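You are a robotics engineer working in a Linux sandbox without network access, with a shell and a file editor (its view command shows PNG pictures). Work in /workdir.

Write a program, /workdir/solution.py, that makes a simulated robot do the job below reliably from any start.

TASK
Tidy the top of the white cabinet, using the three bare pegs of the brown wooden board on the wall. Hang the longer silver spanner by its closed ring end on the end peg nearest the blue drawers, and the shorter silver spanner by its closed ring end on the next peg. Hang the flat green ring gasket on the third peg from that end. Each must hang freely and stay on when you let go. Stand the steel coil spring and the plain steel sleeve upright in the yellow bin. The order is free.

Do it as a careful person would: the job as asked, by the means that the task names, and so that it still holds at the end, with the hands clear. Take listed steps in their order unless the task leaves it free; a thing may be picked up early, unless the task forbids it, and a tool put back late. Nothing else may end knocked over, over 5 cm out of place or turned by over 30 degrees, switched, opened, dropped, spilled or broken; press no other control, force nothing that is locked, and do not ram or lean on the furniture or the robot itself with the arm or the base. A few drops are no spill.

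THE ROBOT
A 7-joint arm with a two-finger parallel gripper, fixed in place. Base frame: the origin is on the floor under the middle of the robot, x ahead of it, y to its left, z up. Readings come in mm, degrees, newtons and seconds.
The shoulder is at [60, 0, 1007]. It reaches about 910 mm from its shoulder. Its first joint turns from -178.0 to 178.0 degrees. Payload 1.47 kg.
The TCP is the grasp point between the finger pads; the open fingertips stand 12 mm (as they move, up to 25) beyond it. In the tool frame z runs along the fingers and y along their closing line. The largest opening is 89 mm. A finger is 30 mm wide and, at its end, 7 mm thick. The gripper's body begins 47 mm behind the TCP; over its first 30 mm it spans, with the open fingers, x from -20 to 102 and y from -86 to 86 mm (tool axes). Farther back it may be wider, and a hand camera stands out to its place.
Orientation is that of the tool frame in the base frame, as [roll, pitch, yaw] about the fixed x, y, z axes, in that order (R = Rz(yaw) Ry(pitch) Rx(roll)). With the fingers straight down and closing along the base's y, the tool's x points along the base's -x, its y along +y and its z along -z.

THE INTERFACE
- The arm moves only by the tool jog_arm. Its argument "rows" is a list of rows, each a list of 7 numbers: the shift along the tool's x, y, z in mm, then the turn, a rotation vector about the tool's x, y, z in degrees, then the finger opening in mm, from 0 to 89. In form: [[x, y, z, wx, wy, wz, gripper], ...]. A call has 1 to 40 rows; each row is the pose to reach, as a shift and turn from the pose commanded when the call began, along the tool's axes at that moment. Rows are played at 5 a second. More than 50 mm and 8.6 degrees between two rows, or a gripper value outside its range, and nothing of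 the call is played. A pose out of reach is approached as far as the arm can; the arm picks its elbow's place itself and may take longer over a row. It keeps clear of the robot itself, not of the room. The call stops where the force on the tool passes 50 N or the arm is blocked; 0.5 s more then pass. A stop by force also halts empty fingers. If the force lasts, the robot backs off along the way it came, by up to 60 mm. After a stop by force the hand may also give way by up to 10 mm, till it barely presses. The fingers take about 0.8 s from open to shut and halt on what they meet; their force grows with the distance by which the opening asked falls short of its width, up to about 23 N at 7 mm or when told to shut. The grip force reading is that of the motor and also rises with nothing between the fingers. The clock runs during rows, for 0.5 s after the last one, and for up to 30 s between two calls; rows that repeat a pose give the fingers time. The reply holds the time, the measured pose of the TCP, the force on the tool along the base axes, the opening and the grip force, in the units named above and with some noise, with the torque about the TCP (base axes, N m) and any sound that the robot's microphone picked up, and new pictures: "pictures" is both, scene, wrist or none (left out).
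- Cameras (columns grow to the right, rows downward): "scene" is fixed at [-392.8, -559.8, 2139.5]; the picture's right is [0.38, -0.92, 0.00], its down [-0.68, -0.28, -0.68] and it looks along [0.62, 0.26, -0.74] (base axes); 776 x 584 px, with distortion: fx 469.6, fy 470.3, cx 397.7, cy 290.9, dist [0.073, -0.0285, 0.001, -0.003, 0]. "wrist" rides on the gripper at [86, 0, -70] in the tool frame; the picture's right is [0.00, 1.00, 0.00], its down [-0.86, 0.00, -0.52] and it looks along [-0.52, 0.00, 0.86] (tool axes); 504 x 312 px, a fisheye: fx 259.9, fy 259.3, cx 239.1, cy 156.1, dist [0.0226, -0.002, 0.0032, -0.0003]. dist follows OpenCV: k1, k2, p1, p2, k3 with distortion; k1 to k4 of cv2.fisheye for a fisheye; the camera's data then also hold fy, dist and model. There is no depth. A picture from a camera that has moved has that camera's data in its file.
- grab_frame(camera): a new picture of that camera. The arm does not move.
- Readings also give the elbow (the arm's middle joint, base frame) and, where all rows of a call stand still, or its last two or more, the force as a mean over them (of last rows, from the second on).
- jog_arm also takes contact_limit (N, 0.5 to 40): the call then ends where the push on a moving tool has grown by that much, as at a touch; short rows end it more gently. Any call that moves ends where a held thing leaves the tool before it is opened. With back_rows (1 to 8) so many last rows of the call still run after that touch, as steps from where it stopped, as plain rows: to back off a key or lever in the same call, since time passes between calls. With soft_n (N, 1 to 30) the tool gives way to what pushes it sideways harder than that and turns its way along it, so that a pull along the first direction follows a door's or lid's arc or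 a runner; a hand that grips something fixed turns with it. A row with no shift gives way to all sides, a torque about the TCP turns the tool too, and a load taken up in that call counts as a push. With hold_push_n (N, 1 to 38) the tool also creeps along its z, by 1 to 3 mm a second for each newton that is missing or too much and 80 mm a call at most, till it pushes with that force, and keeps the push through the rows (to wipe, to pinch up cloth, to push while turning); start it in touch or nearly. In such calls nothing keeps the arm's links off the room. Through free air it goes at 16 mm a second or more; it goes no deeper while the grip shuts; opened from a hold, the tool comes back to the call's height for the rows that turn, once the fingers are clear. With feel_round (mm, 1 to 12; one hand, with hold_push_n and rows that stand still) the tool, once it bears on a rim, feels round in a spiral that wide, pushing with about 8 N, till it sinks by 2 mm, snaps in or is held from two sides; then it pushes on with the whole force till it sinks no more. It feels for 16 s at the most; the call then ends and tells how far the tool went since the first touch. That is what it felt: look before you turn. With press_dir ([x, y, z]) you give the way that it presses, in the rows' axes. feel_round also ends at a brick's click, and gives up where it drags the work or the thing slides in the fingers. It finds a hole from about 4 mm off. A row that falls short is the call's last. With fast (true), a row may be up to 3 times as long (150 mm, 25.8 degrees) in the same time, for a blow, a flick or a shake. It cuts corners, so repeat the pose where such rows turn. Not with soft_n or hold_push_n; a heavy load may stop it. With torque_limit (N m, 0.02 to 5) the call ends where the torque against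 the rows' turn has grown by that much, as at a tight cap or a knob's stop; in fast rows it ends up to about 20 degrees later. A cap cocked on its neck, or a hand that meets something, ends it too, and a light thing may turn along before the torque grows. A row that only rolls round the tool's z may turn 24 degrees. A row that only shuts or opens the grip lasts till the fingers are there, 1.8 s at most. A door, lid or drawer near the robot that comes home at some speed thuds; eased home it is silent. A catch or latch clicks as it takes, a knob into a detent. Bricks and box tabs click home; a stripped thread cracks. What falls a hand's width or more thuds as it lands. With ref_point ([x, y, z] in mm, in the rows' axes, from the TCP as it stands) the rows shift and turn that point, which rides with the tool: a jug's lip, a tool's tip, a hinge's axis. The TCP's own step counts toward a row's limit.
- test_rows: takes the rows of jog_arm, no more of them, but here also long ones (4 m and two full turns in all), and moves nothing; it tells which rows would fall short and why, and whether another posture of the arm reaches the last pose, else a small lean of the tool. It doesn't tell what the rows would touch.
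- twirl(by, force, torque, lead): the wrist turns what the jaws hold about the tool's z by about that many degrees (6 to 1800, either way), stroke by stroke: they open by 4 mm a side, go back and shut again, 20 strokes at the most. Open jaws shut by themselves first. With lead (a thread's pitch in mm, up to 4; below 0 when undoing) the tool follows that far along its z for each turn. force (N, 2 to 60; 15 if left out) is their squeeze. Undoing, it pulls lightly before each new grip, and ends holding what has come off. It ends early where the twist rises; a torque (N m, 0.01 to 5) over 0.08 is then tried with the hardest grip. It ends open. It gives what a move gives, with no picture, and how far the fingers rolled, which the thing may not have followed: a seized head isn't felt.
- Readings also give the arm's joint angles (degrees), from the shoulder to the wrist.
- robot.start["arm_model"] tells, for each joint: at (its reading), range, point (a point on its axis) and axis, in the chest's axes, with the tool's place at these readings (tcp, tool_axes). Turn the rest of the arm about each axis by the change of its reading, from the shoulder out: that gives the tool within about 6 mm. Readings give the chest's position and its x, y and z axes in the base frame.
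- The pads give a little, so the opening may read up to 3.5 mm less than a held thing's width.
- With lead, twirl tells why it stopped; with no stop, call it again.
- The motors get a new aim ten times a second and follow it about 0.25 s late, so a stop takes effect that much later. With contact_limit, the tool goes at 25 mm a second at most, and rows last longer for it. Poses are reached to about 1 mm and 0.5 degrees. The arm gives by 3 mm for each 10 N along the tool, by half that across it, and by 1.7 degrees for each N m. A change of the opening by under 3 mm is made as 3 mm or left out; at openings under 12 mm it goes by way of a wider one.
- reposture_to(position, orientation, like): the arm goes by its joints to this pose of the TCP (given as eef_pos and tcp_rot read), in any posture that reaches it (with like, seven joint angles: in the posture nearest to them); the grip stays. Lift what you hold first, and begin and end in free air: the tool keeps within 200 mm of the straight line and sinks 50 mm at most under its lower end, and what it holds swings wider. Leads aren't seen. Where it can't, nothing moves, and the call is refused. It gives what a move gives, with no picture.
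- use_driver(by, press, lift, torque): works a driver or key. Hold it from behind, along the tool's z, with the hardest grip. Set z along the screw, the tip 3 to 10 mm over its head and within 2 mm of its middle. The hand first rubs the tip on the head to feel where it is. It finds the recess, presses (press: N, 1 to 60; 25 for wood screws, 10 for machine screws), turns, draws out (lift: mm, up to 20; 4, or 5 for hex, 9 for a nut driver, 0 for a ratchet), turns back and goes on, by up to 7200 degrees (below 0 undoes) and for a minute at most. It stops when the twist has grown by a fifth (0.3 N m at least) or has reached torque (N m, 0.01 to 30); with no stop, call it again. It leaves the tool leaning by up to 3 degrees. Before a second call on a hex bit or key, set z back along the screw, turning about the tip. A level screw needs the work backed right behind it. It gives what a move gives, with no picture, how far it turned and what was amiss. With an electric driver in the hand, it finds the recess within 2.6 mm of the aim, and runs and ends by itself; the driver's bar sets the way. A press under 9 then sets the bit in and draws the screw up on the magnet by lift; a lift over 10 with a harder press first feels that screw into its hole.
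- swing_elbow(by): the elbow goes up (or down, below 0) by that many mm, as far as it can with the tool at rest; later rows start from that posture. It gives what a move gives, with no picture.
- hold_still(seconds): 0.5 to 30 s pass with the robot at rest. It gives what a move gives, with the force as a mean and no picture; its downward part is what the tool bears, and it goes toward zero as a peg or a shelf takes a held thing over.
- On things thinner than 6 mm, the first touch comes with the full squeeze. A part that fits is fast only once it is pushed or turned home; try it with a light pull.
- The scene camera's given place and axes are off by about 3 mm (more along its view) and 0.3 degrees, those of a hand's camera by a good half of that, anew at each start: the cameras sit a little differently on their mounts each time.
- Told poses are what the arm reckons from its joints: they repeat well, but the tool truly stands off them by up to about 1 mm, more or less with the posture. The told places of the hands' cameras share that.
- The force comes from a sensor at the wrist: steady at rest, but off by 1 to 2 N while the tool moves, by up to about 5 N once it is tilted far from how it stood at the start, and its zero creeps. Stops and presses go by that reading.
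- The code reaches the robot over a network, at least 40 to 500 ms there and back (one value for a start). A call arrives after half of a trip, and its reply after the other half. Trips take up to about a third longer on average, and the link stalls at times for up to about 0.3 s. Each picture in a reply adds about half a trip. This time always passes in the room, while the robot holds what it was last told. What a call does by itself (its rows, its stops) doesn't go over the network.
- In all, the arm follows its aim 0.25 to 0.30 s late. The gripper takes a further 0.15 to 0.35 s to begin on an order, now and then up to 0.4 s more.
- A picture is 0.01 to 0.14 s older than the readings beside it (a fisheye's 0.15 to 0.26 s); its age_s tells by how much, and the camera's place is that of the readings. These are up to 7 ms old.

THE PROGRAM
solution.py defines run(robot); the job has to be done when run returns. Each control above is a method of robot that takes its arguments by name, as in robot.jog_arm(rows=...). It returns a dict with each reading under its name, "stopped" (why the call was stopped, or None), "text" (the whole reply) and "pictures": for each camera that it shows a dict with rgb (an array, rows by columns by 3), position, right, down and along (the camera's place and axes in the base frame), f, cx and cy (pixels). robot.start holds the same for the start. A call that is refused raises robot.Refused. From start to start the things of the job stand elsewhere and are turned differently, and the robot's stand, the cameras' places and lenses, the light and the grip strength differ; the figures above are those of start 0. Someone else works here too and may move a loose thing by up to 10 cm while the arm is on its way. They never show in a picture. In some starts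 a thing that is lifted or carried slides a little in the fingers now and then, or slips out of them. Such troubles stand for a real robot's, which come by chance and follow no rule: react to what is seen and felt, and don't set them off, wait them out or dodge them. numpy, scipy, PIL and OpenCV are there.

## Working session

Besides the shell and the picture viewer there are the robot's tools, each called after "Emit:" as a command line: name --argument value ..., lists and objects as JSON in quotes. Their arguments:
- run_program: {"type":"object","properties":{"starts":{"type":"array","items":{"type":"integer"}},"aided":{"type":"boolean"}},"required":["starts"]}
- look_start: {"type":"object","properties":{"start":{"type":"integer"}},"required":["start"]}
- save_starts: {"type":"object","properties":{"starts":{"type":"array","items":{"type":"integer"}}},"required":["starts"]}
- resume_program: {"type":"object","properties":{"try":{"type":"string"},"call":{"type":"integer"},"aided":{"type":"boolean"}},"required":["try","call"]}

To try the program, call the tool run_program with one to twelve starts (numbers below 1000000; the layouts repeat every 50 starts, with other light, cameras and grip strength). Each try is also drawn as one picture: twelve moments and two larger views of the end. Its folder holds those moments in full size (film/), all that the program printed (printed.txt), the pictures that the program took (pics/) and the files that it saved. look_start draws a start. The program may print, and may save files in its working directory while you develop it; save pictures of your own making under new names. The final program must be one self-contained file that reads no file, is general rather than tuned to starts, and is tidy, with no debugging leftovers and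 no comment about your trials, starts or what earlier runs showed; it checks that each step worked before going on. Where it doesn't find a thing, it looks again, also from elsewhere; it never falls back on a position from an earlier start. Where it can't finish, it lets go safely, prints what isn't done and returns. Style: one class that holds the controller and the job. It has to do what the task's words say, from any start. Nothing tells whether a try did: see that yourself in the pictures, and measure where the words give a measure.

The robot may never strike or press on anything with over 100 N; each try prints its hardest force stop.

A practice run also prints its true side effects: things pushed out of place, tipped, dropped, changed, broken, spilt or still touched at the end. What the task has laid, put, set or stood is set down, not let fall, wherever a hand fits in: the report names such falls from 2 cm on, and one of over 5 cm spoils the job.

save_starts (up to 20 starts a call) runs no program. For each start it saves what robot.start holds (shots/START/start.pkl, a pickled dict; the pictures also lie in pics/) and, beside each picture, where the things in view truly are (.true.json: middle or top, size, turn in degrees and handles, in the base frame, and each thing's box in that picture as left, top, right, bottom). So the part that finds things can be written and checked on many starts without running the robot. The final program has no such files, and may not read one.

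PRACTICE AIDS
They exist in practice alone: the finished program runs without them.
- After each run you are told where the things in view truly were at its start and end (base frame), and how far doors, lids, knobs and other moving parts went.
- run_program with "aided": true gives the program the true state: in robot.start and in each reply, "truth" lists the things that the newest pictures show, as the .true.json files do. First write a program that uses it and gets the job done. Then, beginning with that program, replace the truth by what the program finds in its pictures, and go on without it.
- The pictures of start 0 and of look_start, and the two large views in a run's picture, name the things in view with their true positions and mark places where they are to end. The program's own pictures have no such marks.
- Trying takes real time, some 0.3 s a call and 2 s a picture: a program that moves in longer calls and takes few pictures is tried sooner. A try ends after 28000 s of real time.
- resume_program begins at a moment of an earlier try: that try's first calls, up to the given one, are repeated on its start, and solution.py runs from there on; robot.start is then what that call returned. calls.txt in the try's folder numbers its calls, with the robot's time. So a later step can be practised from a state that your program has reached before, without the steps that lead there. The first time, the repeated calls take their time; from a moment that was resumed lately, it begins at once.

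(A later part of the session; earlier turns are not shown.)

```bash
cd /workdir; cat src/d_see.py
```

```text
    # ---------------------------------------------------------------- matching outlines to pictures

    def view(self, picture):
        """A picture made ready for matching, with what the hand covers counted as unseen."""
        logs = np.log(cv2.GaussianBlur(picture["rgb"].astype(np.float32), (0, 0), 0.6) + 12)
        view = Record(**picture, logs=logs, tables={}, on_hand=picture["model"] == "fisheye")
        view.doubt = 0 if view.on_hand else 3
        view.depth = np.zeros(logs.shape[:2], np.float32)
        view.depth[2:-2, 2:-2] = np.inf
        return self.hidden(view, placed(hand_balls(round(self.reading["gripper_width"])), *self.pose))

    def camera(self, view):
        """A view's place and axes in the room."""
        axes = self.base_axes @ np.column_stack([view.right, view.down, view.along])
        at = self.base_at + self.base_axes @ view.position
        if view.on_hand:
            return at + axes @ self.mount[:3], axes @ Rotation.from_rotvec(self.mount[3:], degrees=True).as_matrix()
        return at, axes

    def hidden(self, view, balls, nearer=0.0):
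        """The view with whatever is behind these balls, or less than so much before them, counted as unseen."""
        eye, axes = self.camera(view)
        local, depth = (balls[:, :3] - eye) @ axes, np.full_like(view.depth, np.inf)
        distances, (columns, rows) = np.linalg.norm(local, axis=1), pixels(view, local)
        for ball in np.argsort(-distances):
            distance, radius = distances[ball], balls[ball, 3]
            if local[ball, 2] > 0.3 * distance > 0.6 * radius:
                cv2.circle(depth, (round(columns[ball]), round(rows[ball])), round(view.f * radius / distance + 2),
                           distance - radius - nearer, -1)
        return Record(**{**vars(view), "depth": np.minimum(depth, view.depth)})

    def cast(self, view, samples, at, axes):
        """Where samples show in a view for each pose, which way they run, and how much each counts.

        For a round thing only its axis is given; the samples are then turned about it to face the camera.
        """
        eye, camera = self.camera(view)
        if axes.ndim == 2:
            side = unit(np.cross(axes, at - eye) + 1e-9)
            axes = np.stack([np.cross(side, axes), side, axes], -1)
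        kind = np.float32 if len(at) > 1 else float
        to_camera, place = (axes.transpose(0, 2, 1) @ camera).astype(kind), ((at - eye) @ camera).astype(kind)
        point, way, front, back = samples.astype(kind).transpose(1, 0, 2)
        local = point @ to_camera + place[:, None]
        column, row = pixels(view, local)
        right, down = np.subtract(pixels(view, local + way @ to_camera), (column, row))
        height, width = view.depth.shape
        cell = np.clip(row + 0.5, 0, height - 1).astype(int) * width + np.clip(column + 0.5, 0, width - 1).astype(int)
        distance, sight = np.sqrt(np.einsum("nsi,nsi->ns", local, local)), (to_camera @ place[..., None])[..., 0]
        facing = (sight @ front.T + (point * front).sum(1) <= 0) & (sight @ back.T + (point * back).sum(1) >= 0)
        seen = facing & (distance < view.depth.ravel()[cell])
        return Record(column=column, row=row, cell=cell, angle=np.arctan2(down, right), distance=distance[seen],
                      facing=facing, weight=seen * np.minimum(np.hypot(right, down), 1))

    def agreement(self, views, outline, at, axes, slack, wholly=0.0):
        """How well the pictures bear an outline out at each pose, from 0 to 1, if it may be off by the slack (mm).

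        With wholly, edges that should show but are in none of the pictures count so much against it.
        """
        found, weight = np.zeros(len(at)), np.zeros(len(at))
        for look, samples in outline:
            look, play, worth = ("plain", max(slack, RIB_PLAY), RIB_WORTH) if look == "ribbed" else (look, slack, 1)
            shown, facing = np.zeros((2, len(at), len(samples)), np.float32)
            for view in views:
                cast = self.cast(view, samples, at, axes)
                shown += cast.weight
                facing += cast.facing / len(views)
                if len(cast.distance):
                    spread = play * view.f / np.median(cast.distance[::7]) + view.doubt
                    table = edge_table(view, look, max(s for s in (0, 1, 2, 3, 4, 6, 9, 13, 19) if s <= spread + 0.3))
                    clear = table.ravel()[sixteenth(cast.angle) * view.depth.size + cast.cell]
                    found += worth * (cast.weight * clear).sum(1)
            weight += (shown + 0.08 + wholly * facing * (shown == 0)).sum(1)
        return found / weight / 255

    def fit(self, views, outline, place, start, reach, step, beam=40, wholly=0.0, pull=0.0):
        """The values, within reach of the start, that place an outline best, and how well it fits there.

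        place turns rows of values into poses. The search narrows from a grid with the given steps, each of
        which should move the outline by about as many mm as the first. Straying from the start costs up to the pull.
        """
        step = np.array(step, float)
        spans = [np.arange(-count, count + 1) for count in np.round(reach / np.where(step, step, np.inf))]
        grid, around = np.array(list(product(*spans))), np.array(list(product(*[(-1, 0, 1) if size else (0,) for size in step])))
        while True:
            values = start + grid * step
            scores = np.concatenate([self.agreement(views, outline, *place(part), 0.6 * step[0], wholly)
                                     for part in np.array_split(values, len(values) // 2000 + 1)])
            scores -= pull * np.minimum(step[0] * np.linalg.norm(grid, axis=1) / 15, 1)
            best = np.argsort(-scores)[:beam]
            if step[0] < 0.3:
                return values[best[0]], scores[best[0]]
            grid = np.unique((2 * grid[best, None] + around).reshape(-1, len(step)), axis=0)
            step, beam = step / 2, max(beam // 2, 6)

    def edge_marks(self, view, look, samples, reach):
        """The samples of the room that have a clear edge within reach (pixels), with its place and normal."""
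        cast = self.cast(view, samples, *AS_IT_IS)
        normals = np.column_stack([-np.sin(cast.angle[0]), np.cos(cast.angle[0])])
        offsets = np.linspace(-reach, reach, 4 * reach + 1)
        spots = np.column_stack([cast.column[0], cast.row[0]])[:, None] + offsets[:, None] * normals[:, None]
        layers = np.broadcast_to(sixteenth(cast.angle).T, spots.shape[:2])
        clear = map_coordinates(edge_table(view, look, 0), [layers, spots[..., 1], spots[..., 0]], float, order=1)
        peak = np.maximum(clear - 0.75 * clear.max(1, keepdims=True), 0) + 1e-9
        peak *= np.abs(offsets - offsets[clear.argmax(1), None]) < 1.6
        marks = (spots * peak[..., None]).sum(1) / peak.sum(1)[:, None]
        weights = np.sqrt(cast.weight[0] * clear.max(1) / 255)
        kept = (weights > 0) & (clear.max(1) > 70)
        return Record(view=view, samples=samples[kept], marks=marks[kept], normals=normals[kept], weights=weights[kept])

    # ---------------------------------------------------------------- finding the room

    def look(self, camera="wrist", at_load=False):
        """A new view, once the arm is at rest. Unless it is to show the load, what that covers counts as unseen."""
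        self.call("hold_still", seconds=0.5)
        view = self.view(self.robot.grab_frame(camera=camera)["pictures"][camera])
        return view if at_load else self.past_load(view)

    def past_load(self, view):
        return self.hidden(view, placed(self.load.hold.balls, *self.pose)) if self.load else view

    def look_down(self, x, y, distance, tilt, swing=0.0):
        """A view of a spot on the top, in a list that is empty if the arm can't get one."""
        target = np.array([x, y, TOP])
        radial = bearing(target - self.base_at)
        leanings = [(radial * part + swing, tilt + off) for off in (0, -10, 10, -20) for part in (0.5, 0, 1, 1.5)]
        return [self.look()] if self.face(target, distance, leanings) else []

    def look_at_pegs(self, azimuth, peg=1):
        """A view of a peg and its neighbours, in a list that is empty if the arm can't get one."""
        target = np.array([-peg * PEG_PITCH, -40, PEG_HEIGHT - 30])
        return [self.look()] if self.face(target, 300, [(azimuth, tilt) for tilt in (82, 75, 100)]) else []

    @property
    def stand(self):
        """Where the robot stands in the room: x, y and yaw."""
        return np.array([*self.base_at[:2], bearing(self.base_axes[:, 0])])

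    @stand.setter
    def stand(self, values):
        self.base_at, self.base_axes = np.array([values[0], values[1], 0.0]), turn(UP, values[2])

    def fit_stand(self, views, outline, start, reach, step, wholly=0.0):
        """Takes the stand from which the room's outline fits best, and tells how well."""
        def place(values):
            axes = self.base_axes @ turns_about(UP, -values[:, 2])
            return self.base_at - (axes[..., :2] @ values[:, :2, None])[..., 0], axes

        self.stand, score = self.fit(views, outline, place, start, reach, (step, step, step / 15), 200, wholly)
        return score

    def find_room(self):
        """Finds where the robot stands: roughly with the fixed camera, then from the board with the hand's."""
        if not any(self.fit_stand([self.look("scene")], furniture_outline(), (-450, -600, 0), (400, 400, 180), 50, 0.5)
                   > 0.18 for _ in range(3)):
            raise Setback("the board, the drawers and the cabinet were not found")
        rough = self.stand
        for azimuth in (105, 70, 90, 120, 55):
            self.board_views += self.look_at_pegs(azimuth)
            if len(self.board_views) > 1:
                if self.fit_stand(self.board_views, room_outline(), rough, (40, 40, 3), 10) > 0.25:
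                    return
                self.stand = rough
        raise Setback("the pegs were not found")

    def calibrate(self, views):
        """Adjusts the robot's stand, and how the hand's camera sits, till the room's edges agree in all views."""
        def misses(values):
            self.mount, self.stand = values[:6], values[6:]
            found = [self.mount / (2, 2, 3, 0.25, 0.25, 0.25)]
            for edges in marked:
                cast = self.cast(edges.view, edges.samples, *AS_IT_IS)
                off = ((np.column_stack([cast.column[0], cast.row[0]]) - edges.marks) * edges.normals).sum(1)
                found.append(edges.weights * off / (1 + (off / 0.7) ** 2) ** 0.35)
            return np.concatenate(found)

        for reach in (6, 4, 3, 2):
            marked = [self.edge_marks(view, *part, reach) for view, part in product(views, room_outline())]
            values = least_squares(misses, [*self.mount, *self.stand], max_nfev=6).x
            self.mount, self.stand = values[:6], values[6:]

    # ---------------------------------------------------------------- finding things

    def in_bin(self, points):
        """Whether points are over the bin's floor."""
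        if self.bin.at is None:
            return np.zeros(points.shape[:-1], bool)
        return (np.abs((points - self.bin.at) @ turn(UP, self.bin.yaw))[..., :2] < (BIN.length, BIN.width)).all(-1)

    def floor(self, points):
        """The height of what a thing rests on at these points."""
        return TOP + BIN.wall * self.in_bin(points)

    def locate(self, thing, views, tilt, reach=None, wholly=0.0):
        """A thing's best place in the views: within reach (mm) of where it was, or else anywhere on the top.

        The spring's ends look alike; if it lies, its foot is taken to be the one nearer to where it left the hand.
        """
        ahead = -thing.height / 2 if lies(tilt) else getattr(thing, "span", 0) / 2
        turning = 1.7 if lies(tilt) else 0.5 * (thing.kind in ("spanner", "bin"))
        (low, high), margin = np.array(CABINET)[:, :2], 10 if tilt else 20

        def place(values):
            middle = np.column_stack([np.clip(values[:, :2], low + margin, high - margin), np.full(len(values), TOP)])
            if thing is not self.bin:
                middle[:, 2] = self.floor(middle) + (thing.foot if lies(tilt) else thing.height * bool(tilt))
            return middle + ahead * heading(values[:, 2]), posed(thing, turns_about(UP, values[:, 2]) @ turn(Y, tilt))

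        def best(start, reach, step, *how):
            values, score = self.fit(views, outline_of(thing, bool(tilt)), place, start, reach,
                                     (step, step, turning * step), *how)
            return Record(at=place(values[None])[0][0], yaw=values[2], tilt=tilt, score=score, values=values)

        if reach:
            start = [*(thing.at - ahead * heading(thing.yaw))[:2], thing.yaw]
            return best(start, (reach, reach, min(reach * turning, 50)), max(reach / 5, 3), 40, wholly,
                        0.045 + reach / 2500)
        found = best([*(low + high) / 2, 0], (*(high - low) / 2, 180), 12 if lies(tilt) else 20 if turning else 8, 300, 1.0)
        if turning:
            turned = best(found.values + (0, 0, 180), (12, 12, 12 * turning), 3, 40, 1.0)
            if thing is self.spring and thing.left_at is not None:
                return min(found, turned, key=lambda it: np.linalg.norm(it.at - thing.left_at))
            return max(found, turned, key=lambda it: it.score)
        return found

    def unhidden(self, views, thing):
        """The views without what the other things cover or lie close behind."""
        others = [placed(self.thing_balls(other), other.at, axes_of(other)) for other in self.things
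                  if other is not thing and other.at is not None and other.at[2] < TOP + 100]
        others += [[(*patch[:3], 22)] for patch in self.clutter]
        if others:
            views = [self.hidden(view, np.vstack(others) + (0, 0, 0, 6), 30) for view in views]
        if thing is not self.bin and self.bin.at is not None:
            views = [self.hidden(view, placed(bin_balls(), self.bin.at, turn(UP, self.bin.yaw)), 3) for view in views]
        return views

    def coloured_things(self, views):
        """Prisms over the coloured things that the views show on the top. Yellow is the bin or its reflection."""
        low, high = np.array(CABINET)[:, :2]
        cells = np.stack(np.meshgrid(*[np.arange(a, b, 5) for a, b in zip(low, high)]), -1)
        samples = np.zeros((cells.size // 2, 4, 3))
        samples[:, 0, :2], samples[:, 0, 2], samples[:, 1] = cells.reshape(-1, 2), TOP + 15, X
        coloured, seen = np.zeros(len(samples)), np.zeros(len(samples))
        for view in views:
            cast = self.cast(view, samples, *AS_IT_IS)
            visible, tints = cast.weight[0] > 0, np.diff(view.logs).reshape(-1, 2)[cast.cell[0]]
            if visible.any():
                tints = tints - np.median(tints[visible], 0)
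                coloured += visible * (np.linalg.norm(tints, axis=1) > 0.2) * (tints[:, 1] > -0.1)
                seen += visible
        points = samples[:, 0] - UP * 15
        marked = (coloured > 0.7 * seen) & (gaps(points, self.obstacles(["top"])) > 12) & ~self.in_bin(points)
        count, labels = cv2.connectedComponents(np.uint8(marked).reshape(cells.shape[:2]))
        patches = [cv2.minAreaRect(np.float32(cells[labels == label])) for label in range(1, count)
                   if (labels == label).sum() >= 6]
        return [prism((*middle, TOP + 18), (*np.divide(size, 2), 18), yaw, 20) for middle, size, yaw in patches]

    def search(self, thing, views):
        """Finds a thing on the top; a tube may stand, either way up, or lie. A doubtful place is looked at from nearer."""
        for distance, swing in ((260, 0), (300, 25), (None, None)):
            open_views = self.unhidden(views, thing)
            found = self.locate(thing, open_views, 0)
            if thing is self.sleeve and thing.left_at is not None:
                found = max(found, self.locate(thing, open_views, 180), key=lambda it: it.score)
            if found.score < thing.clear and thing.kind == "tube":
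                found = max(found, self.locate(thing, open_views, thing.lying), key=lambda it: it.score)
            if found.score >= thing.clear or not distance:
                break
            views += self.look_down(*found.values[:2], distance, 50, swing)
        if found.score > (0.85 - 0.05 * self.vain_surveys) * thing.clear:
            thing.at, thing.yaw, thing.tilt = found.at, found.yaw, found.tilt
        thing.done = thing.done and thing.at is not None and not thing.tilt and self.in_bin(thing.at)

    def survey(self):
        """Looks over the top, from other places each time, and finds all that lies or stands there."""
        sought = [thing for thing in (self.bin, self.gasket, self.long, self.short, self.sleeve, self.spring)
                  if not (self.load and self.load.thing is thing or thing.done and thing.kind != "tube")]
        for thing in sought:
            thing.at = None
        self.clutter, views = [], []
        for station in STATIONS:
            views += self.look_down(*(*station, 0) + self.random.uniform(-1, 1, 5) * (20, 20, 0, 5, 15) * bool(self.surveys))
        self.surveys += 1
        self.calibrate(self.board_views + views)
        for thing in sought:
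            if thing.kind not in ("bin", "gasket") and not self.clutter:
                self.clutter = self.coloured_things(self.unhidden(views, None))
            self.search(thing, views)
        self.stale = False
        missing = [thing for thing in sought if thing.at is None and thing.kind in ("spanner", "gasket")]
        for view, thing in product(self.look_at_pegs(self.random.uniform(70, 110)) if missing else (), missing):
            thing.done = self.seen_done(thing, view)

    def see_again(self, thing, within=8.0, view=None):
        """Looks from where the hand is whether a thing is still within so many mm of its place, and notes it anew."""
        views = self.unhidden([view or self.look()], thing)
        found = self.locate(thing, views, thing.tilt, 100 if thing is self.bin else within + 7)
        if found.score < 0.7 * thing.clear or np.linalg.norm(found.at - thing.at) > within:
            self.stale = True
            raise Setback(f"the {thing.name} is not seen where it was")
        if thing is not self.bin:
            thing.at, thing.yaw = found.at, found.yaw

    def see_around(self, thing):
        """Looks whether a thing that is to be taken, and all that stands near the hand, is still in its place.

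        A neighbour counts as moved only if it is clearly seen elsewhere, and only at the first two attempts.
        """
        view = self.look()
        self.see_again(thing, view=view)
        for other in (self.bin, self.sleeve, self.spring) if thing.misses < 3 else ():
            if other is thing or other.at is None or other.tilt or np.linalg.norm(other.at - self.pose[0]) > 330:
                continue
            found = self.locate(other, self.unhidden([view], other), 0, 100, 0.2)
            if found.score > 0.75 * other.clear and np.linalg.norm(found.at - other.at) > 25:
                self.stale = True
                raise Setback(f"the {other.name} has been moved")

    def see_load(self, view):
        """Takes the hold that a flat load is seen to be in, if it is seen clearly, and tells whether it was."""
        (at, frame), thing, hold = self.pose, self.load.thing, self.load.first_hold
        pads = np.array([0, 0, fingertip(self.load.width) - 3])

        def in_tool(values):
            turns = turns_about(Y, values[:, 3])
            return pads + np.minimum(values[:, :3], (99, 99, 3)) - turns @ (pads + hold.offset @ hold.frame), turns @ hold.frame.T

        def place(values):
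            middles, axes = in_tool(values)
            return at + middles @ frame.T, frame @ axes

        values, score = self.fit([view], outline_of(thing), place, (0, 0, 1, 0), (24, 0, 12, 30), (3, 2, 3, 2),
                                 150, 0.2, 0.03)
        if score > 0.7 * thing.clear:
            (middle,), (axes,) = in_tool(values[None])
            self.load.hold = self.hold_of(thing, -middle @ axes, axes.T, hold.width)
        return score > 0.7 * thing.clear

    def see_slide(self, view):
        """Looks whether a tube has slid down in the fingers, which is a setback: it has to be taken anew.

        Its top is the widest ring that shows clearly. If none does, it has turned as well.
        """
        (at, frame), thing, hold = self.pose, self.load.thing, self.load.hold
        axes, slides = frame @ hold.frame.T, np.arange(-4, 43, 2.0)
        shifts = np.array(list(product(-slides, np.arange(-6, 6.1, 0.75), np.arange(-2, 2.1, 0.5))))[:, (1, 2, 0)]
        scores = self.agreement([view], [("plain", arc(UP * (thing.height - 1), thing.outer, 36))],
                                at + (shifts - hold.offset) @ axes.T, np.tile(axes[:, 2], (len(shifts), 1)), 0)
        scores = scores.reshape(len(slides), -1).max(1)
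        slide = slides[np.argmax(scores > 0.7 * scores.max())] if scores.max() > 0.37 else 20
        if slide > 11:
            self.load.hold = self.hold_of(thing, hold.offset + UP * slide, hold.frame, hold.width)
            self.load.later = self.load.first_hold
            raise Setback(f"the {thing.name} has slid down in the fingers")

    def see_tip(self, view, peg):
        """Notes where a peg's tip is seen, if it is seen clearly."""
        def place(values):
            return values, np.broadcast_to(np.eye(3), (len(values), 3, 3))

        tip, score = self.fit([view], [("plain", peg_outline())], place, PEG_TIPS[peg], (4, 0, 4), (1, 0, 1))
        if score > 0.3:
            self.tips[peg] = tip

    def seen_done(self, thing, view):
        """Whether a view shows a thing hanging on its peg, or standing in the bin; if so, notes its place."""
        def place(values):
            axes = turns_about(Y, values[:, 1]) @ turns_about(UP, values[:, 2]) @ turns_about(X, values[:, 3])
            axes = axes @ aim(-Y, UP)
            rest = PEG_TIPS[thing.peg] * X + values[:, :1] * Y + UP * (PEG_HEIGHT + PEG_RADIUS)
            return rest - axes @ (thing.inner, 0, thing.height / 2), axes

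        if thing.kind == "tube":
            found = self.locate(thing, self.unhidden([view], thing), 0, 15, 0.5)
            at, seen = found.at, found.score > 0.9 * thing.clear and self.in_bin(found.at)
        else:
            values, score = self.fit([view], outline_of(thing), place, (-40, 0, 0, 0), (36, 6, 32, 4), (6, 3, 8, 4),
                                     100, 0.5)
            at, seen = place(values[None])[0][0], score > 0.7 * thing.clear
        if seen:
            thing.at = at
        return seen

    def confirm(self, things):
        """Checks that things are where they belong: from here, and then from elsewhere. Any other is a setback."""
        view = self.look()
        doubtful = [thing for thing in things if not self.seen_done(thing, view)]
        for thing, swing in product(list(doubtful), (0, -20, 20)):
            if thing in doubtful:
                for view in (self.look_down(*thing.at[:2], 260, 45, swing) if thing.kind == "tube"
                             else self.look_at_pegs(90 + swing, thing.peg)):
                    doubtful = [other for other in doubtful if not self.seen_done(other, view)]
        for thing in doubtful:
            if thing.kind != "tube":
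                thing.done = False
        if doubtful:
            raise Setback(f"the {doubtful[0].name} is not seen where it belongs")
```

```bash
cd /workdir; cat src/e_plan.py
```

```text
    # ---------------------------------------------------------------- choosing holds and places

    @staticmethod
    def thing_balls(thing):
        """Balls that fill a thing, in its own frame."""
        if thing.kind == "tube":
            ring = heading(np.arange(0, 360, 30))
            levels = [(thing.foot, 4)] + [(thing.outer, z) for z in np.linspace(14, thing.height - 4, 5)]
            return np.vstack([np.column_stack([(radius - 4) * ring + UP * z, np.full(12, 4.5)])
                              for radius, z in levels])
        ring = np.column_stack([(thing.outer - 3) * heading(np.arange(0, 360, 15)) + UP * 3, np.full(24, 4)])
        if thing.kind == "gasket":
            return ring
        return np.vstack([ring, ring - (thing.span, 0, 0, 0), capsule((0, 0, 3), (-thing.span, 0, 3), 8)])

    def hold_of(self, thing, offset, frame, width, cost=0.0, final=True):
        """A hold is the tool's pose in a thing's frame. A final one also serves to put the thing away."""
        balls = placed(self.thing_balls(thing), -offset @ frame, frame.T)
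        return Record(offset=offset, frame=frame, width=width, opening=round(width + 16), balls=balls, cost=cost,
                      final=final, lying=False, skew=(np.zeros(3), np.eye(3)))

    def lying_hold(self, thing, tilt, roll):
        """A hold on a lying tube. Unless the hand can stand the tube up by it, it can only lay it elsewhere."""
        frame, lying = leaning(0, tilt) @ turn(UP, roll), tilt > (45 if roll else 75)
        if abs(roll) == 90:
            spot, depth, width = thing.height / 2, fingertip(thing.height) - 4, thing.height
        elif tilt > 135:
            spot, depth, width = 12, 14, 2 * thing.foot
        else:
            spot, depth, width = 26 if roll and tilt > 100 else thing.height - 20, 14, thing.width
        hold = self.hold_of(thing, UP * spot - frame[:, 2] * depth, frame, width,
                            abs(tilt - 65) / 10 + PARKING_COST * lying, not lying and not roll)
        hold.lying = lying
        return hold

    def tight_hold(self, thing):
        """A random hold for a lying tube that has little room: shallow, narrow and askew. Shutting turns the tube."""
        draw = self.random.uniform
        roll, skew = self.random.choice((0, 180, 90, -90), p=(0.35, 0.35, 0.15, 0.15)), draw(-30, 30) * draw(0.3, 1)
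        if abs(roll) == 90:
            tilt, spot, width, axis, spread = 90, thing.height / 2, thing.height, heading(draw(0, 180)), 0.35
        else:
            spot = draw(12 + 3 * (thing.foot - thing.outer), thing.height - 12)
            tilt, width, axis, spread = draw(40, 140), thing.width, X, 0.8
        frame, turned = leaning(0, tilt) @ turn(UP, roll), turn(axis, skew)
        hold = self.hold_of(thing, UP * spot - frame[:, 2] * (fingertip(width) - 4), frame, width,
                            2 * PARKING_COST + abs(skew) / 5, False)
        hold.opening, hold.lying = min(round(width + spread * abs(skew) + 10), 89), True
        hold.skew = spot * (UP - turned @ UP), turned
        return hold

    def holds(self, thing):
        """The ways to hold a thing."""
        found = []

        def add(spot, azimuth, tilt, on_pad, cost, final):
            frame = leaning(azimuth, tilt)
            found.append(self.hold_of(thing, spot - frame @ on_pad, frame, thing.width, cost, final))

        if thing.kind == "tube":
            for tilt, (below_top, on_pad, cost) in product((12, 22, 29, 35, 40, 45, 50, 56, 65), UPRIGHT_HOLDS):
                add(UP * (thing.height - below_top), 0, tilt, on_pad, cost + tilt / 8, True)
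            found += [self.lying_hold(thing, *angles) for angles in LYING_HOLDS if thing.tilt]
            return found + [self.tight_hold(thing) for _ in range(TIGHT_HOLDS) if lies(thing.tilt)]
        tip = UP * fingertip(thing.width + 16)
        corner = tip - 15 * X
        if thing.kind == "gasket":
            for side, tilt in product((-1, 1), (0, 12, 24)):
                add(Y * side * (thing.inner + thing.outer - 3) / 2, 0, tilt, corner if tilt else tip,
                    0.3 * tilt, tilt == 0)
            return found
        add(-X * thing.hold, 0, 0, tip, 0, True)
        for off, azimuth, tilt in product((0, -20, 20), (0, 180), (0, 10, 20, 30, 40)):
            add(-X * (thing.balance + off), azimuth, tilt, corner if tilt else tip, 0.3 * tilt + abs(off) / 5, False)
        return found

    def placings(self, thing, at, yaws, merit=0.0):
        """A thing's frames at a spot, with their merits. A round thing can be taken as turned in any way."""
        radial = bearing(at - self.base_at - self.base_axes @ self.pivots[0])
        if thing.kind == "tube":
            return [(at, turn(UP, radial + off), merit - abs(off) / 30) for off in yaws]
        return [(at, turn(UP, yaw), merit) for yaw in yaws]

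    def resting(self, thing):
        """The placings of a thing where it is. A lying tube may be taken as rolled, and the spring from either end."""
        if not lies(thing.tilt):
            yaws = {"tube": (0, -10, 10, -20, 20, -30, 30, -40, 40, -55, 55), "gasket": range(0, 360, 30),
                    "spanner": [thing.yaw]}
            return [(at, axes @ turn(X, thing.tilt), merit)
                    for at, axes, merit in self.placings(thing, thing.at, yaws[thing.kind])]
        axes = axes_of(thing)
        ends = [(thing.at, axes, 0), (thing.at + axes[:, 2] * thing.height, axes * (1, -1, -1), -2 * PARKING_COST)]
        return [(at, frame @ turn(UP, roll), merit - abs(roll) / 15)
                for at, frame, merit in ends[:1 + (thing is self.spring)] for roll in range(-70, 71, 10)]

    def bin_placings(self, thing):
        """Places in the bin, with the less merit the more they take from what is still to go in."""
        axes, other = turn(UP, self.bin.yaw), self.spring if thing is self.sleeve else self.sleeve
        spots = np.array([self.bin.at + axes @ (along, across, BIN.wall)
                          for along, across in product((-58, -30, 0, 30, 58), (-28, 0, 28))])
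        placings = [self.placings(thing, at, (0, -15, 15, -30, 30, -45, 45)) for at in spots]
        if other.done:
            return sum(placings, [])
        hopes = np.zeros(len(spots))
        for hold in filter(lambda hold: hold.final, self.holds(other)):
            for option in self.options(other, hold, sum(placings, []), 2):
                spot = np.argmin(np.linalg.norm(spots - option.at, axis=1))
                hopes[spot] = max(hopes[spot], option.hope)
        found = []
        for at, turned in zip(spots, placings):
            left = hopes - 0.6 * np.maximum(85 - np.linalg.norm(spots - at, axis=1), 0)
            found += [(at, frame, merit + left.max() - hopes.max()) for at, frame, merit in turned]
        return found

    def options(self, thing, hold, placings, slack):
        """The tool's poses for a hold at these placings, best first, with the merit that each may hope for."""
        prisms, hand = self.obstacles([thing.name, "top"]), hand_balls(hold.opening)
        parts, found = (hand, hold.balls - (0, 0, 0, slack)), []
        for at, axes, merit in placings:
            pose = at + axes @ hold.offset, axes @ hold.frame
            stretch = np.linalg.norm(self.wrist(pose)) - REACH
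            if stretch < 0 and (thing.kind != "tube" or pose[0][2] + (hand @ (*pose[1][2], -1.5)).min()
                                > self.floor(at) + LEAST_GAP):
                found.append(Record(thing=thing, hold=hold, at=at, axes=axes, pose=pose, parts=parts, prisms=prisms,
                                    merit=merit - hold.cost, hope=GOOD_GAP - 3 - 0.25 * max(stretch + 25, 0),
                                    gap=GOOD_GAP))
        for balls in parts:
            for option, gap in zip(found, self.hand_gap([o.pose for o in found], balls, prisms) if found else ()):
                option.gap = min(gap, option.gap)
            found = [option for option in found if option.gap >= LEAST_GAP]
        for option in found:
            option.hope += option.merit + 2 * option.gap
        return sorted(found, key=lambda option: -option.hope)

    def way_out(self, option):
        """The roomiest path up and back from an option's pose into the open, told from its far end, and its gap.

        Past a tube, the fingers move in the plane of their pads.
        """
        (at, frame), rise, back = option.pose, UP, -X
        if option.thing.kind == "tube":
            level = unit(np.cross(frame[:, 1], UP))
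            rise, back = np.cross(level, frame[:, 1]), -level * np.copysign(1, level @ (frame[:, 2] + 0.2 * X))
        shifts = np.array([[rise * up / rise[2] + back * away for away in range(0, 241, 12)]
                           for up in range(10, 101, 10)])
        poses = [(at + shift, frame) for shift in shifts.reshape(-1, 3)]
        gap = np.min([self.hand_gap(poses, balls, option.prisms) for balls in option.parts], 0).reshape(shifts.shape[:2])
        toll = np.where(gap < LEAST_GAP, np.inf, np.maximum(2 * GOOD_GAP - gap, 0) ** 3 / 100 + 1)
        toll += (shifts @ back) * (100 - shifts[..., 2]) / 20000
        cost, before = {(0, 0): toll[0, 0]}, {}
        for cell in list(np.ndindex(toll.shape))[1:]:
            near = [(cell[0] - up, cell[1] - away) for up, away in ((1, 1), (1, 0), (0, 1))]
            before[cell] = min(near, key=lambda other: cost.get(other, np.inf))
            cost[cell] = cost.get(before[cell], np.inf) + toll[cell]
        cells = [min((cell for cell in cost if cell[0] == len(toll) - 1), key=lambda cell: cost[cell] + 5 * toll[cell])]
        if np.isinf(cost[cells[0]]):
            return None, 0
        while cells[-1] in before:
            cells.append(before[cells[-1]])
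        points = np.array([at + shifts[cell] for cell in cells] + [at])
        corners = [True, *(np.abs(np.diff(points, 2, axis=0)).sum(1) > 1), True]
        return [(point, frame) for point in points[corners]], min(option.gap, *(gap[cell] for cell in cells))

    def best_way(self, options, tries=5):
        """The best of the options, with its path and the posture to start it from; None if none has both."""
        best = None
        for count, option in enumerate(options[:4 * tries]):
            if best and (option.hope - 1 < best.merit or count >= tries):
                break
            path, gap = self.way_out(option)
            if not path or best and option.hope - 1 - 2 * (option.gap - gap) < best.merit:
                continue
            posture = self.best_posture(path, self.obstacles([option.thing.name]))
            if posture and (not best or option.merit + 2 * gap + posture.merit > best.merit):
                best = Record(**{**vars(option), "path": path, "joints": posture.joints,
                                 "merit": option.merit + 2 * gap + posture.merit})
        return best

    def ways_to_take(self, thing, hold):
        shift, turned = hold.skew
        placings = [(at + axes @ shift, axes @ turned, merit) for at, axes, merit in self.resting(thing)]
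        return self.options(thing, hold, placings, 11 if thing.tilt else 6)

    def way_to_thread(self, thing, hold, starts=None):
        """The way that takes a held ring over its peg's lip, round the bend and along the shank.

        The tighter the ring is, the more it leans to the lip; the wide gasket goes straight over it.
        The way begins with the fingers raised, so that a load which slides goes deeper into them.
        """
        ring, axes = (UP * thing.height / 2 - hold.offset) @ hold.frame, hold.frame.T @ leaning(0, 0)
        tip, prisms = self.tips[thing.peg], self.obstacles([("peg", thing.peg), thing.name])
        bend = tip + LIP_WAY * PEG_LIP
        course = np.array([tip - LIP_WAY * 24 - Y * 10, tip - LIP_WAY * 24, tip - LIP_WAY * 9,
                           bend + UP * 0.5, bend + Y * 12, bend + Y * 30])
        if thing.kind == "gasket":
            course = bend + GASKET_COURSE
        best = None
        for rank, pitch in enumerate(thing.pitches):
            angles = (min(pitch, -10), *[pitch] * 4, np.clip(pitch, -7, 3))
            frames = [facing_board(angle) @ axes.T for angle in angles]
            path = [(at - frame @ ring, frame) for at, frame in zip(course, frames)]
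            posture = self.best_posture(path if starts is None else [self.pose] + path, prisms, starts)
            if posture and (not best or 2 * GOOD_GAP + posture.merit - 1.5 * rank > best.merit):
                best = Record(path=path, joints=posture.joints, merit=2 * GOOD_GAP + posture.merit - 1.5 * rank)
            if best and best.merit > 3 * GOOD_GAP - 6:
                break
        return best

    def way_to_park(self, thing, hold, final_hold, source):
        """The way to set a thing down in the open, where it can be taken anew by the final hold.

        A tube that can't be stood up by this hold is laid so that it can be by the next.
        """
        placings, final_hold = [], self.lying_hold(thing, 65, 0) if hold.lying else final_hold
        for x, y in product(range(-140, 141, 40), range(-1120, -639, 40)):
            at = np.array([x, y, TOP])
            if thing.kind == "spanner":
                turned = self.placings(thing, at, [yaw for yaw in thing.yaw + np.arange(-90, 91, 30)
                                                   if inside_top(at - thing.span * heading(yaw)) > 10])
            elif hold.lying:
                turned = [(at + UP * thing.foot, axes @ turn(Y, thing.lying), merit)
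                          for _, axes, merit in self.placings(thing, at, range(-150, 181, 30))]
            else:
                turned = self.placings(thing, at, (0, -30, 30, -60, 60, -90, 90))
            placings += [(at, axes, merit - np.linalg.norm(at - source) / 60) for at, axes, merit in turned]
        again = {id(option.axes): option for option in self.options(thing, final_hold, placings, -15)
                 if option.gap == GOOD_GAP}
        options = [option for option in self.options(thing, hold, placings, -15) if id(option.axes) in again]
        ways = []
        for option in options[:40]:
            both = self.best_way([option]), self.best_way([again[id(option.axes)]])
            if all(both):
                ways.append((min(both[0].merit + hold.cost, both[1].merit + final_hold.cost), both[0]))
                if ways[-1][0] > EASY or len(ways) > 10:
                    break
        return max(ways, key=lambda entry: entry[0])[1] if ways else None

    def plan(self, thing):
        """How to take a thing: by a final hold if that is roomy enough, or else to park it first. None if it can't.

        The more often the hand has missed it, the more the choice of the hold varies.
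        """
        holds = self.holds(thing)
        for hold in holds:
            hold.cost += self.random.uniform(0, 4 * thing.misses)
        placings = self.bin_placings(thing) if thing.kind == "tube" else None
        options = {}
        for number, hold in enumerate(holds):
            options["take", number] = self.ways_to_take(thing, hold)
            options["finish", number] = placings and hold.final and self.options(thing, hold, placings, 2)

        def hope(step, number):
            if step == "finish" and not placings:
                return 3 * GOOD_GAP if holds[number].final else -np.inf
            return options[step, number][0].hope if options[step, number] else -np.inf

        @cache
        def merit(step, number):
            if step == "finish" and not placings:
                way = self.way_to_thread(thing, holds[number])
            else:
                way = self.best_way(options[step, number])
            return way.merit if way else -np.inf

        def best(*steps):
            most, chosen = -np.inf, None
            for hoped, number in sorted(((min(hope(step, n) for step in steps), n) for n in range(len(holds))),
                                        reverse=True):
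                if hoped - 2 > most and all(merit(step, number) > most for step in steps):
                    most, chosen = min(merit(step, number) for step in steps), holds[number]
            return most, chosen

        direct, hold = best("take", "finish")
        if direct < EASY:
            (taking, first), (finishing, final) = best("take"), best("finish")
            staged = min(taking, finishing) - PARKING_COST
            if staged > direct and self.way_to_park(thing, first, final, thing.at):
                return Record(thing=thing, hold=first, later=final, merit=staged)
        return Record(thing=thing, hold=hold, later=None, merit=direct) if hold else None

    def next_plan(self, things):
        """The plan for the first thing that is easy to do, or else the best one."""
        plans = []
        for thing in things:
            plans.append(self.plan(thing))
            if plans[-1] and plans[-1].merit > EASY - 6 * (thing.kind != "tube"):
                return plans[-1]
        return max(filter(None, plans), key=lambda plan: plan.merit, default=None)
```

```bash
cd /workdir; cat src/f_job.py; cat dev/traced.py
```

```text
    # ---------------------------------------------------------------- taking and setting down

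    def renewed_path(self, way, at, axes):
        """The path of a way once its place has been seen anew, checked from where the arm stands."""
        for option in self.options(way.thing, way.hold, [(at, axes, 0)], 11 if way.thing.tilt else 6):
            path = self.way_out(option)[0]
            if (path and self.hand_gap(in_steps([self.pose, path[0]], 10, 8), option.parts[0],
                                       option.prisms).min() >= LEAST_GAP
                    and self.best_posture([self.pose] + path, self.obstacles([way.thing.name]), self.joints[None])):
                return path
        return [(point + at - way.at, frame) for point, frame in way.path]

    def go_in(self, path, heights, watch):
        """Follows a path down to each of some heights above its end, and calls watch there. The way back is noted."""
        steps = in_steps([self.pose] + path, 10, 8)
        self.way_back = [self.pose] + steps
        for height in heights:
            count = next(n for n, (at, _) in enumerate(steps, 1) if at[2] < path[-1][0][2] + height + 5)
            if self.jog(steps[:count], feel=8):
                self.stale = True
                raise Setback("the hand touched something on its way in")
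            steps = steps[count - 1:]
            watch()

    def back_out(self):
        """Takes the noted way back into the open, from the part of it where the hand is."""
        if self.way_back:
            nearest = np.argmin([np.linalg.norm(at - self.pose[0]) for at, _ in self.way_back])
            self.jog(self.way_back[:max(nearest, 1)][::-1])
            self.way_back = []

    def take(self, plan):
        """Picks a thing up by the planned hold and lifts it into the open."""
        thing, hold = plan.thing, plan.hold
        way = self.best_way(self.ways_to_take(thing, hold))

        shifted, turned = (way.at - thing.at) @ axes_of(thing), axes_of(thing).T @ way.axes

        def placing():
            return thing.at + axes_of(thing) @ shifted, axes_of(thing) @ turned

        thing.misses += 1
        self.travel(way.joints)
        self.grip(hold.opening)
        self.see_around(thing)
        self.go_in(self.renewed_path(way, *placing()), (50, 10), lambda: self.see_around(thing))
        source, axes = placing()
        at, frame = source + axes @ hold.offset, axes @ hold.frame
        if thing.kind == "tube":
            if self.jog([(at, frame)], feel=6):
                raise Setback(f"the fingers touched something beside the {thing.name}")
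        else:
            self.jog([(at + UP * 8, frame)])
            if not self.jog([(at - UP * 5, frame)], step=2.5, feel=4) or self.pose[0][2] > at[2] + 3.5:
                raise Setback(f"the fingertips did not meet the top beside the {thing.name}")
        width = self.grip(0, press=6 * (thing.kind != "tube"))
        if abs(width - hold.width) > 5:
            self.grip(hold.opening)
            raise Setback(f"the fingers shut to {width:.0f} mm at the {thing.name}")
        self.load = Record(thing=thing, hold=hold, first_hold=hold, later=plan.later, width=width,
                           sources=[(source, axes, 0)], tries=0)
        thing.at, thing.misses = None, 0
        self.back_out()
        if thing.kind == "tube" and not thing.tilt:
            self.see_slide(self.look(at_load=True))
        elif thing.kind != "tube" and not plan.later:
            self.see_load(self.look(at_load=True))

    def open_hand(self):
        """Opens the empty hand. A gasket that has slipped round both fingers stops them, and is then their load."""
        width = self.grip(89)
        if width < 2 * self.gasket.inner and self.gasket.at is None:
            hold = self.hold_of(self.gasket, UP * fingertip(width), leaning(0, 0), width)
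            hold.opening, self.stale = 0, False
            self.load = Record(thing=self.gasket, hold=hold, first_hold=hold, later=self.holds(self.gasket)[0],
                               width=width, sources=[], tries=0)

    def set_down(self, way, height, watch):
        """Lowers the load, from the height on gently, till the surface bears it; lets go and draws back."""
        thing, (at, frame) = way.thing, way.path[-1]
        self.travel(way.joints)
        watch()
        self.go_in(way.path, (height,), watch)
        if not self.jog([(at + UP * 10, frame), (at - UP * 30, frame)], step=2.5, feel=3):
            raise Setback(f"the {thing.name} met nothing where it was to stand")
        self.load = None
        thing.at, thing.left_at, thing.yaw = way.at, way.at, bearing(way.axes[:, 1]) - 90
        thing.tilt = thing.lying if way.axes[2, 2] < 0.5 else 0.0
        self.grip(way.hold.opening)
        self.back_out()

    def park(self):
        """Sets the load down in the open, or else where it was taken from."""
        thing, hold = self.load.thing, self.load.hold
        way = (self.way_to_park(thing, hold, self.load.later or self.load.first_hold, self.pose[0])
               or self.best_way(self.options(thing, hold, self.load.sources, 6)))
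        if not way:
            raise Setback(f"no free spot was found for the {thing.name}")
        self.set_down(way, 45, lambda: None)
        self.see_again(thing, 25)

    def stand_in_bin(self):
        def watch():
            view = self.look(at_load=True)
            self.see_slide(view)
            self.see_again(self.bin, 12, self.past_load(view))

        thing = self.load.thing
        way = self.bin.at is not None and self.best_way(self.options(thing, self.load.hold, self.bin_placings(thing), 2))
        if not way:
            raise Setback(f"no clear way leads into the bin with the {thing.name}")
        self.set_down(way, 20, watch)
        thing.done = True
        self.confirm([thing])

    # ---------------------------------------------------------------- hanging

    def aim_at_peg(self, with_tip):
        """The path that threads the load from here, by how its ring and the peg's tip are seen to lie."""
        thing, view = self.load.thing, self.look(at_load=True)
        if not self.see_load(view):
            raise Setback(f"the ring of the {thing.name} is not seen in the hand")
        if with_tip:
            self.see_tip(view, thing.peg)
        way = self.way_to_thread(thing, self.load.hold, self.joints[None])
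        if not way:
            raise Setback(f"the arm can't thread the {thing.name} from where it stands")
        return way.path[1:]

    def hang(self):
        """Threads the load's ring onto its peg, lowers it till the peg bears it, lets go and draws back."""
        thing = self.load.thing
        way = self.way_to_thread(thing, self.load.hold)
        if not way:
            raise Setback(f"the arm can't bring the {thing.name} to its peg")
        self.travel(way.joints)
        self.settle(self.aim_at_peg(False)[0])
        path = self.aim_at_peg(True)
        self.way_back = path[:1] + in_steps(path, 4, 8)
        self.settle(path[1])
        if self.jog(path[2:], step=4, feel=5):
            raise Setback(f"the {thing.name} caught on its peg")
        if not self.shift(-UP * (thing.inner + 7), step=2, feel=2):
            raise Setback(f"the peg did not bear the {thing.name}")
        hold, self.load, self.way_back = self.load.hold, None, []
        thing.at, thing.done = self.tips[thing.peg] + (0, 45, -11 - thing.inner), True
        self.grip(hold.opening)
        self.shift(-Y * 110, step=20)
        self.confirm([thing])

    # ---------------------------------------------------------------- the job

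    def put_away(self):
        self.load.tries += 1
        if self.load.later or self.load.tries > 3:
            self.park()
        elif self.load.thing.kind == "tube":
            self.stand_in_bin()
        else:
            self.hang()

    def take_next(self):
        left = [thing for thing in self.things if not thing.done]
        plan = self.next_plan([thing for thing in left if thing.at is not None and thing.misses < MOST_MISSES
                               and (thing.kind != "tube" or self.bin.at is not None)])
        self.vain_surveys = 0 if plan else self.vain_surveys + 1
        if not plan:
            raise Setback(f"the {left[0].name} is " + ("not found" if left[0].at is None else "out of the hand's reach"))
        self.take(plan)

    def tidy(self):
        """Works till all is seen to be done, and tells whether it was. After a setback the top is surveyed anew."""
        setbacks = 0
        for _ in range(4 * MOST_SETBACKS):
            try:
                self.back_out()
                if self.stale and not self.load:
                    self.open_hand()
                if self.stale:
                    self.survey()
                if self.load:
                    self.put_away()
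                elif not all(thing.done for thing in self.things):
                    self.take_next()
                else:
                    self.confirm(self.things)
                    return True
            except Setback as setback:
                print(f"Setback: {setback}.")
                self.stale = self.stale or not self.load
                setbacks += 1
                if setbacks == MOST_SETBACKS or self.vain_surveys == MOST_VAIN_SURVEYS:
                    break
        return False

    def let_go(self):
        """Brings the hand into the open and sets down what it holds."""
        for _ in range(3):
            try:
                self.back_out()
                if self.load:
                    self.park()
            except Setback as setback:
                print(f"Setback: {setback}.")

    def run(self):
        try:
            self.find_room()
            finished = self.tidy()
        except Setback as setback:
            print(f"Setback: {setback}.")
            finished = False
        self.let_go()
        for thing in self.things:
            if not thing.done:
                print(f"Not done: the {thing.name} is not " + ("in the bin." if thing.kind == "tube" else "on its peg."))
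        print("All is done." if finished else "The job could not be seen through.")


def run(robot):
    Tidier(robot).run()
"""Runs the real program and logs; truth, if given, is only logged and compared."""
import sys,os,time,pickle,traceback; sys.path.insert(0,'/workdir/dev')
os.environ['OMP_NUM_THREADS']='1'
from off import *
from lib import room_of
np.set_printoptions(precision=1,suppress=True,linewidth=200)
def stack(): return '>'.join(f.name for f in traceback.extract_stack() if f.filename.endswith('main.py') and f.name not in('run','tidy','call','put_away','take_next','<lambda>','<genexpr>','<listcomp>'))
class Proxy:
    def __init__(s,robot,t): s._r,s._t=robot,t
    def __getattr__(s,n): return getattr(s._r,n)
    def grab_frame(s,**kw):
        r=s._r.grab_frame(**kw); s._t.keep(r); return r
class Traced(Tidier):
    def __init__(s,robot):
        s.log=[('start',robot.start,None)]; s.out=open('calls.log','w'); s.truth={}; s.first={}; super().__init__(Proxy(robot,s))
        s.room=room_of(robot.start['truth']) if 'truth' in robot.start else None
    def note(s,*a): print(*a,file=s.out,flush=True)
    def call(s,control,**kw):
        t0=time.time()
        try: return super().call(control,**kw)
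        except s.robot.Refused as e: s.note('REFUSED',str(e)[:100]); raise
        finally:
            r=s.reading; s.log.append((stack(),r,s.state()))
            if control!='hold_still' or r['stopped']: s.note(len(s.log)-1,stack(),control[:3],len(kw.get('rows',())),'t',r['time'],'at',s.pose[0],'q',np.round(r['joint angles']).astype(int),'F',r['force'],'w',r['gripper_width'],r['stopped'] or '',r.get('sound') or '','real %.1f'%(time.time()-t0))
    def keep(s,r):
        s.log.append((stack(),{**s.reading,**r},s.state())); s.note(len(s.log)-1,stack(),list(r['pictures']))
        for k,n in NAMES.items():
            for x in r.get('truth',[]):
                if x['name']==n:
                    old=s.truth.get(k); s.truth[k]=x
                    if old and not (s.load and s.load.thing is getattr(s,k)) and not s.first.pop(k,0) and np.linalg.norm(np.subtract(old['centre'],x['centre']))>8: s.note('   TRUTH moved',k,old['centre'],x['centre'],'tilt',x['tilt'])
        if s.load: s.first[[k for k in NAMES if getattr(s,k) is s.load.thing][0]]=1
    def state(s): return dict(base_at=s.base_at.copy(),base_axes=s.base_axes.copy(),mount=s.mount.copy(),clutter=list(s.clutter),load=s.load and (s.load.thing.name,s.load.hold.offset,s.load.hold.frame),things={x.name:(None if x.at is None else np.array(x.at),x.yaw) for x in s.things+[s.bin]},tilts={x.name:x.tilt for x in s.things},done={x.name:x.done for x in s.things})
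    def fit(s,*a,**k):
        v,sc=super().fit(*a,**k); st=stack()
        if 'locate' not in st: s.note('   fit',st,'%.2f'%sc,v)
        return v,sc
    def locate(s,th,views,*a):
        f=super().locate(th,views,*a); k=[k for k in NAMES if getattr(s,k) is th][0]
        err=''
        if k in s.truth and th.kind=='tube':
            x=s.truth[k]; c=s.base_at+s.base_axes@np.array(x['centre']); mid=f.at+turn(UP,f.yaw)@turn(Y,f.tilt)[:,2]*th.height/2
            err=f"tilt {f.tilt:.0f}/{x['tilt']} err {mid-c}"+(f" {(f.yaw-x['yaw']-bearing(s.base_axes[:,0]))%180-90:.0f}" if f.tilt else '')
        elif k in s.truth: T=true_pose(s,k,s.truth[k]); err=f'err {f.at-T[0]}'+(f' {(f.yaw-T[1]+180)%360-180:.1f}' if th.kind in('spanner','bin') else '')
        s.note('   locate',stack(),k,len(views),'%.2f'%f.score,f.at,'%.0f'%f.yaw,err); return f
    def see_slide(s,v):
        th=s.load.thing; k=[k for k in NAMES if getattr(s,k) is th][0]; x=s.truth.get(k); at,fr=s.pose; ax=fr@s.load.hold.frame.T
        if x: s.note('   slide true',(s.base_at+s.base_axes@np.array(x['centre'])-at)@ax+s.load.hold.offset-UP*th.height/2,'tilt',x['tilt'])
        super().see_slide(v)
    def take(s,p):
        s.note('PLAN',p.thing.name,'tilt %.0f'%np.degrees(np.arccos(np.clip(-p.hold.frame[2,2],-1,1)))+('e' if abs(p.hold.frame[2,1])>.5 else 'f' if p.hold.frame[1,1]>0 else ''),'LYING' if p.thing.tilt else '','cost %.0f'%p.hold.cost,'merit %.0f'%p.merit,'park' if p.later else ''); super().take(p)
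    def save(s): pickle.dump(s.log,open('log.pkl','wb'))
import main
def run(robot,cls=Traced):
    s=cls(robot); t0=time.time()
    def say(*a): print(*a,f'[{len(s.log)}]'); s.note('SAY',*a)
    main.print=say
    try: s.run()
    finally: s.save(); print('real %.0fs robot %.0fs calls %d'%(time.time()-t0,s.reading['time'],len(s.log)))
```

Emit:
resume_program --try "022_start75" --call 31 --aided true

```text
start 75: the program crashed; ended at 131 s after 23 calls; force stops 0; side effects: shrink sleeve tipped; picture: runs/025_start75/film.png
truly, at the start (base frame, mm): twenty-two millimeter ring spanner middle [437.0, -319.0, 903.0], turned -43.0 degrees; seal ring board sixth peg top [827.0, 155.0, 1404.0], turned -135.0 degrees; fourteen millimeter ring spanner middle [325.0, -353.0, 903.0], turned -45.0 degrees; seal ring board fifth peg top [735.0, 247.0, 1404.0], turned -135.0 degrees; ring gasket middle [209.0, -424.0, 901.0], turned 4.0 degrees; seal ring board fourth peg top [643.0, 339.0, 1404.0], turned -135.0 degrees; seal spring middle [445.0, -564.0, 925.0], turned 121.0 degrees; yellow parts bin middle [276.0, -670.0, 935.0], turned -91.0 degrees; sleeve for shrinking middle [555.0, -571.0, 935.0], turned -42.0 degrees; o-ring middle [552.0, 432.0, 1379.0], turned 135.0 degrees; o-ring middle [563.0, 443.0, 1379.0], turned 135.0 degrees; o-ring drawer bank number thirty-one drawer middle [616.0, -350.0, 1251.0], slid to 0.0 (shut 0.0, open 158.0)
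truly, at the end (base frame, mm): twenty-two millimeter ring spanner middle [437.0, -319.0, 903.0], turned -43.0 degrees; seal ring board sixth peg top [827.0, 155.0, 1404.0], turned -135.0 degrees; fourteen millimeter ring spanner middle [325.0, -353.0, 903.0], turned -45.0 degrees; seal ring board fifth peg top [735.0, 247.0, 1404.0], turned -135.0 degrees; ring gasket middle [209.0, -424.0, 901.0], turned 4.0 degrees; seal ring board fourth peg top [643.0, 339.0, 1404.0], turned -135.0 degrees; seal spring middle [445.0, -564.0, 925.0], turned 121.0 degrees; yellow parts bin middle [276.0, -670.0, 935.0], turned -91.0 degrees; sleeve for shrinking middle [340.0, -156.0, 921.0], turned -61.0 degrees; seal parts cabinet carbon rings drawer middle [190.0, -473.0, 794.0], slid to 0.0 (shut 0.0, open 396.0)
truly, parts that move: o-ring drawer bank number thirty-one drawer slides from 0 (shut) to 158 (open) mm: 0 at the start, 0 to 0 on the way, 0 at the end; o-ring drawer bank number twenty-five drawer slides from 0 (shut) to 158 (open) mm: 0 at the start, 0 to 0 on the way, 0 at the end; o-ring drawer bank number nineteen drawer slides from 0 (shut) to 158 (open) mm: 0 at the start, 0 to 0 on the way, 0 at the end; o-ring drawer bank number twenty-six drawer slides from 0 (shut) to 158 (open) mm: 0 at the start, 0 to 0 on the way, 0 at the end; o-ring drawer bank number thirty-two drawer slides from 0 (shut) to 158 (open) mm: 0 at the start, 0 to 0 on the way, 0 at the end; o-ring drawer bank number twenty drawer slides from 0 (shut) to 158 (open) mm: 0 at the start, 0 to 0 on the way, 0 at the end; o-ring drawer bank number thirteen drawer slides from 0 (shut) to 158 (open) mm: 0 at the start, 0 to 0 on the way, 0 at the end; o-ring drawer bank number thirty-three drawer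 slides from 0 (shut) to 158 (open) mm: 0 at the start, 0 to 0 on the way, 0 at the end
Traceback (most recent call last):
  File "/workdir/dev/scen.py", line 41, in run
    exec(cfg['setup']); say('STAGED'); say(s.tidy()); s.let_go()
    ~~~~^^^^^^^^^^^^^^
  File "<string>", line 1, in <module>
  File "/workdir/dev/scen.py", line 16, in staged_invert
    p=s.plan(th); p.later=p.later or s.holds(th)[0]; s.take(p); s.park()
                                                     ~~~~~~^^^
  File "/workdir/dev/traced.py", line 51, in take
    s.note('PLAN',p.thing.name,'tilt %.0f'%np.degrees(np.arccos(np.clip(-p.hold.frame[2,2],-1,1)))+('e' if abs(p.hold.frame[2,1])>.5 else 'f' if p.hold.frame[1,1]>0 else ''),'LYING' if p.thing.tilt else '','cost %.0f'%p.hold.cost,'merit %.0f'%p.merit,'park' if p.later else ''); super().take(p)
                                                                                                                                                                                                                                                                                       ~~~~~~~~~~~~^^^
  File "/workdir/dev/main.py", line 1495, in take
    raise Setback(f"the fingers shut to {width:.0f} mm at the {thing.name}")
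main.Setback: the fingers shut to 50 mm at the sleeve
```

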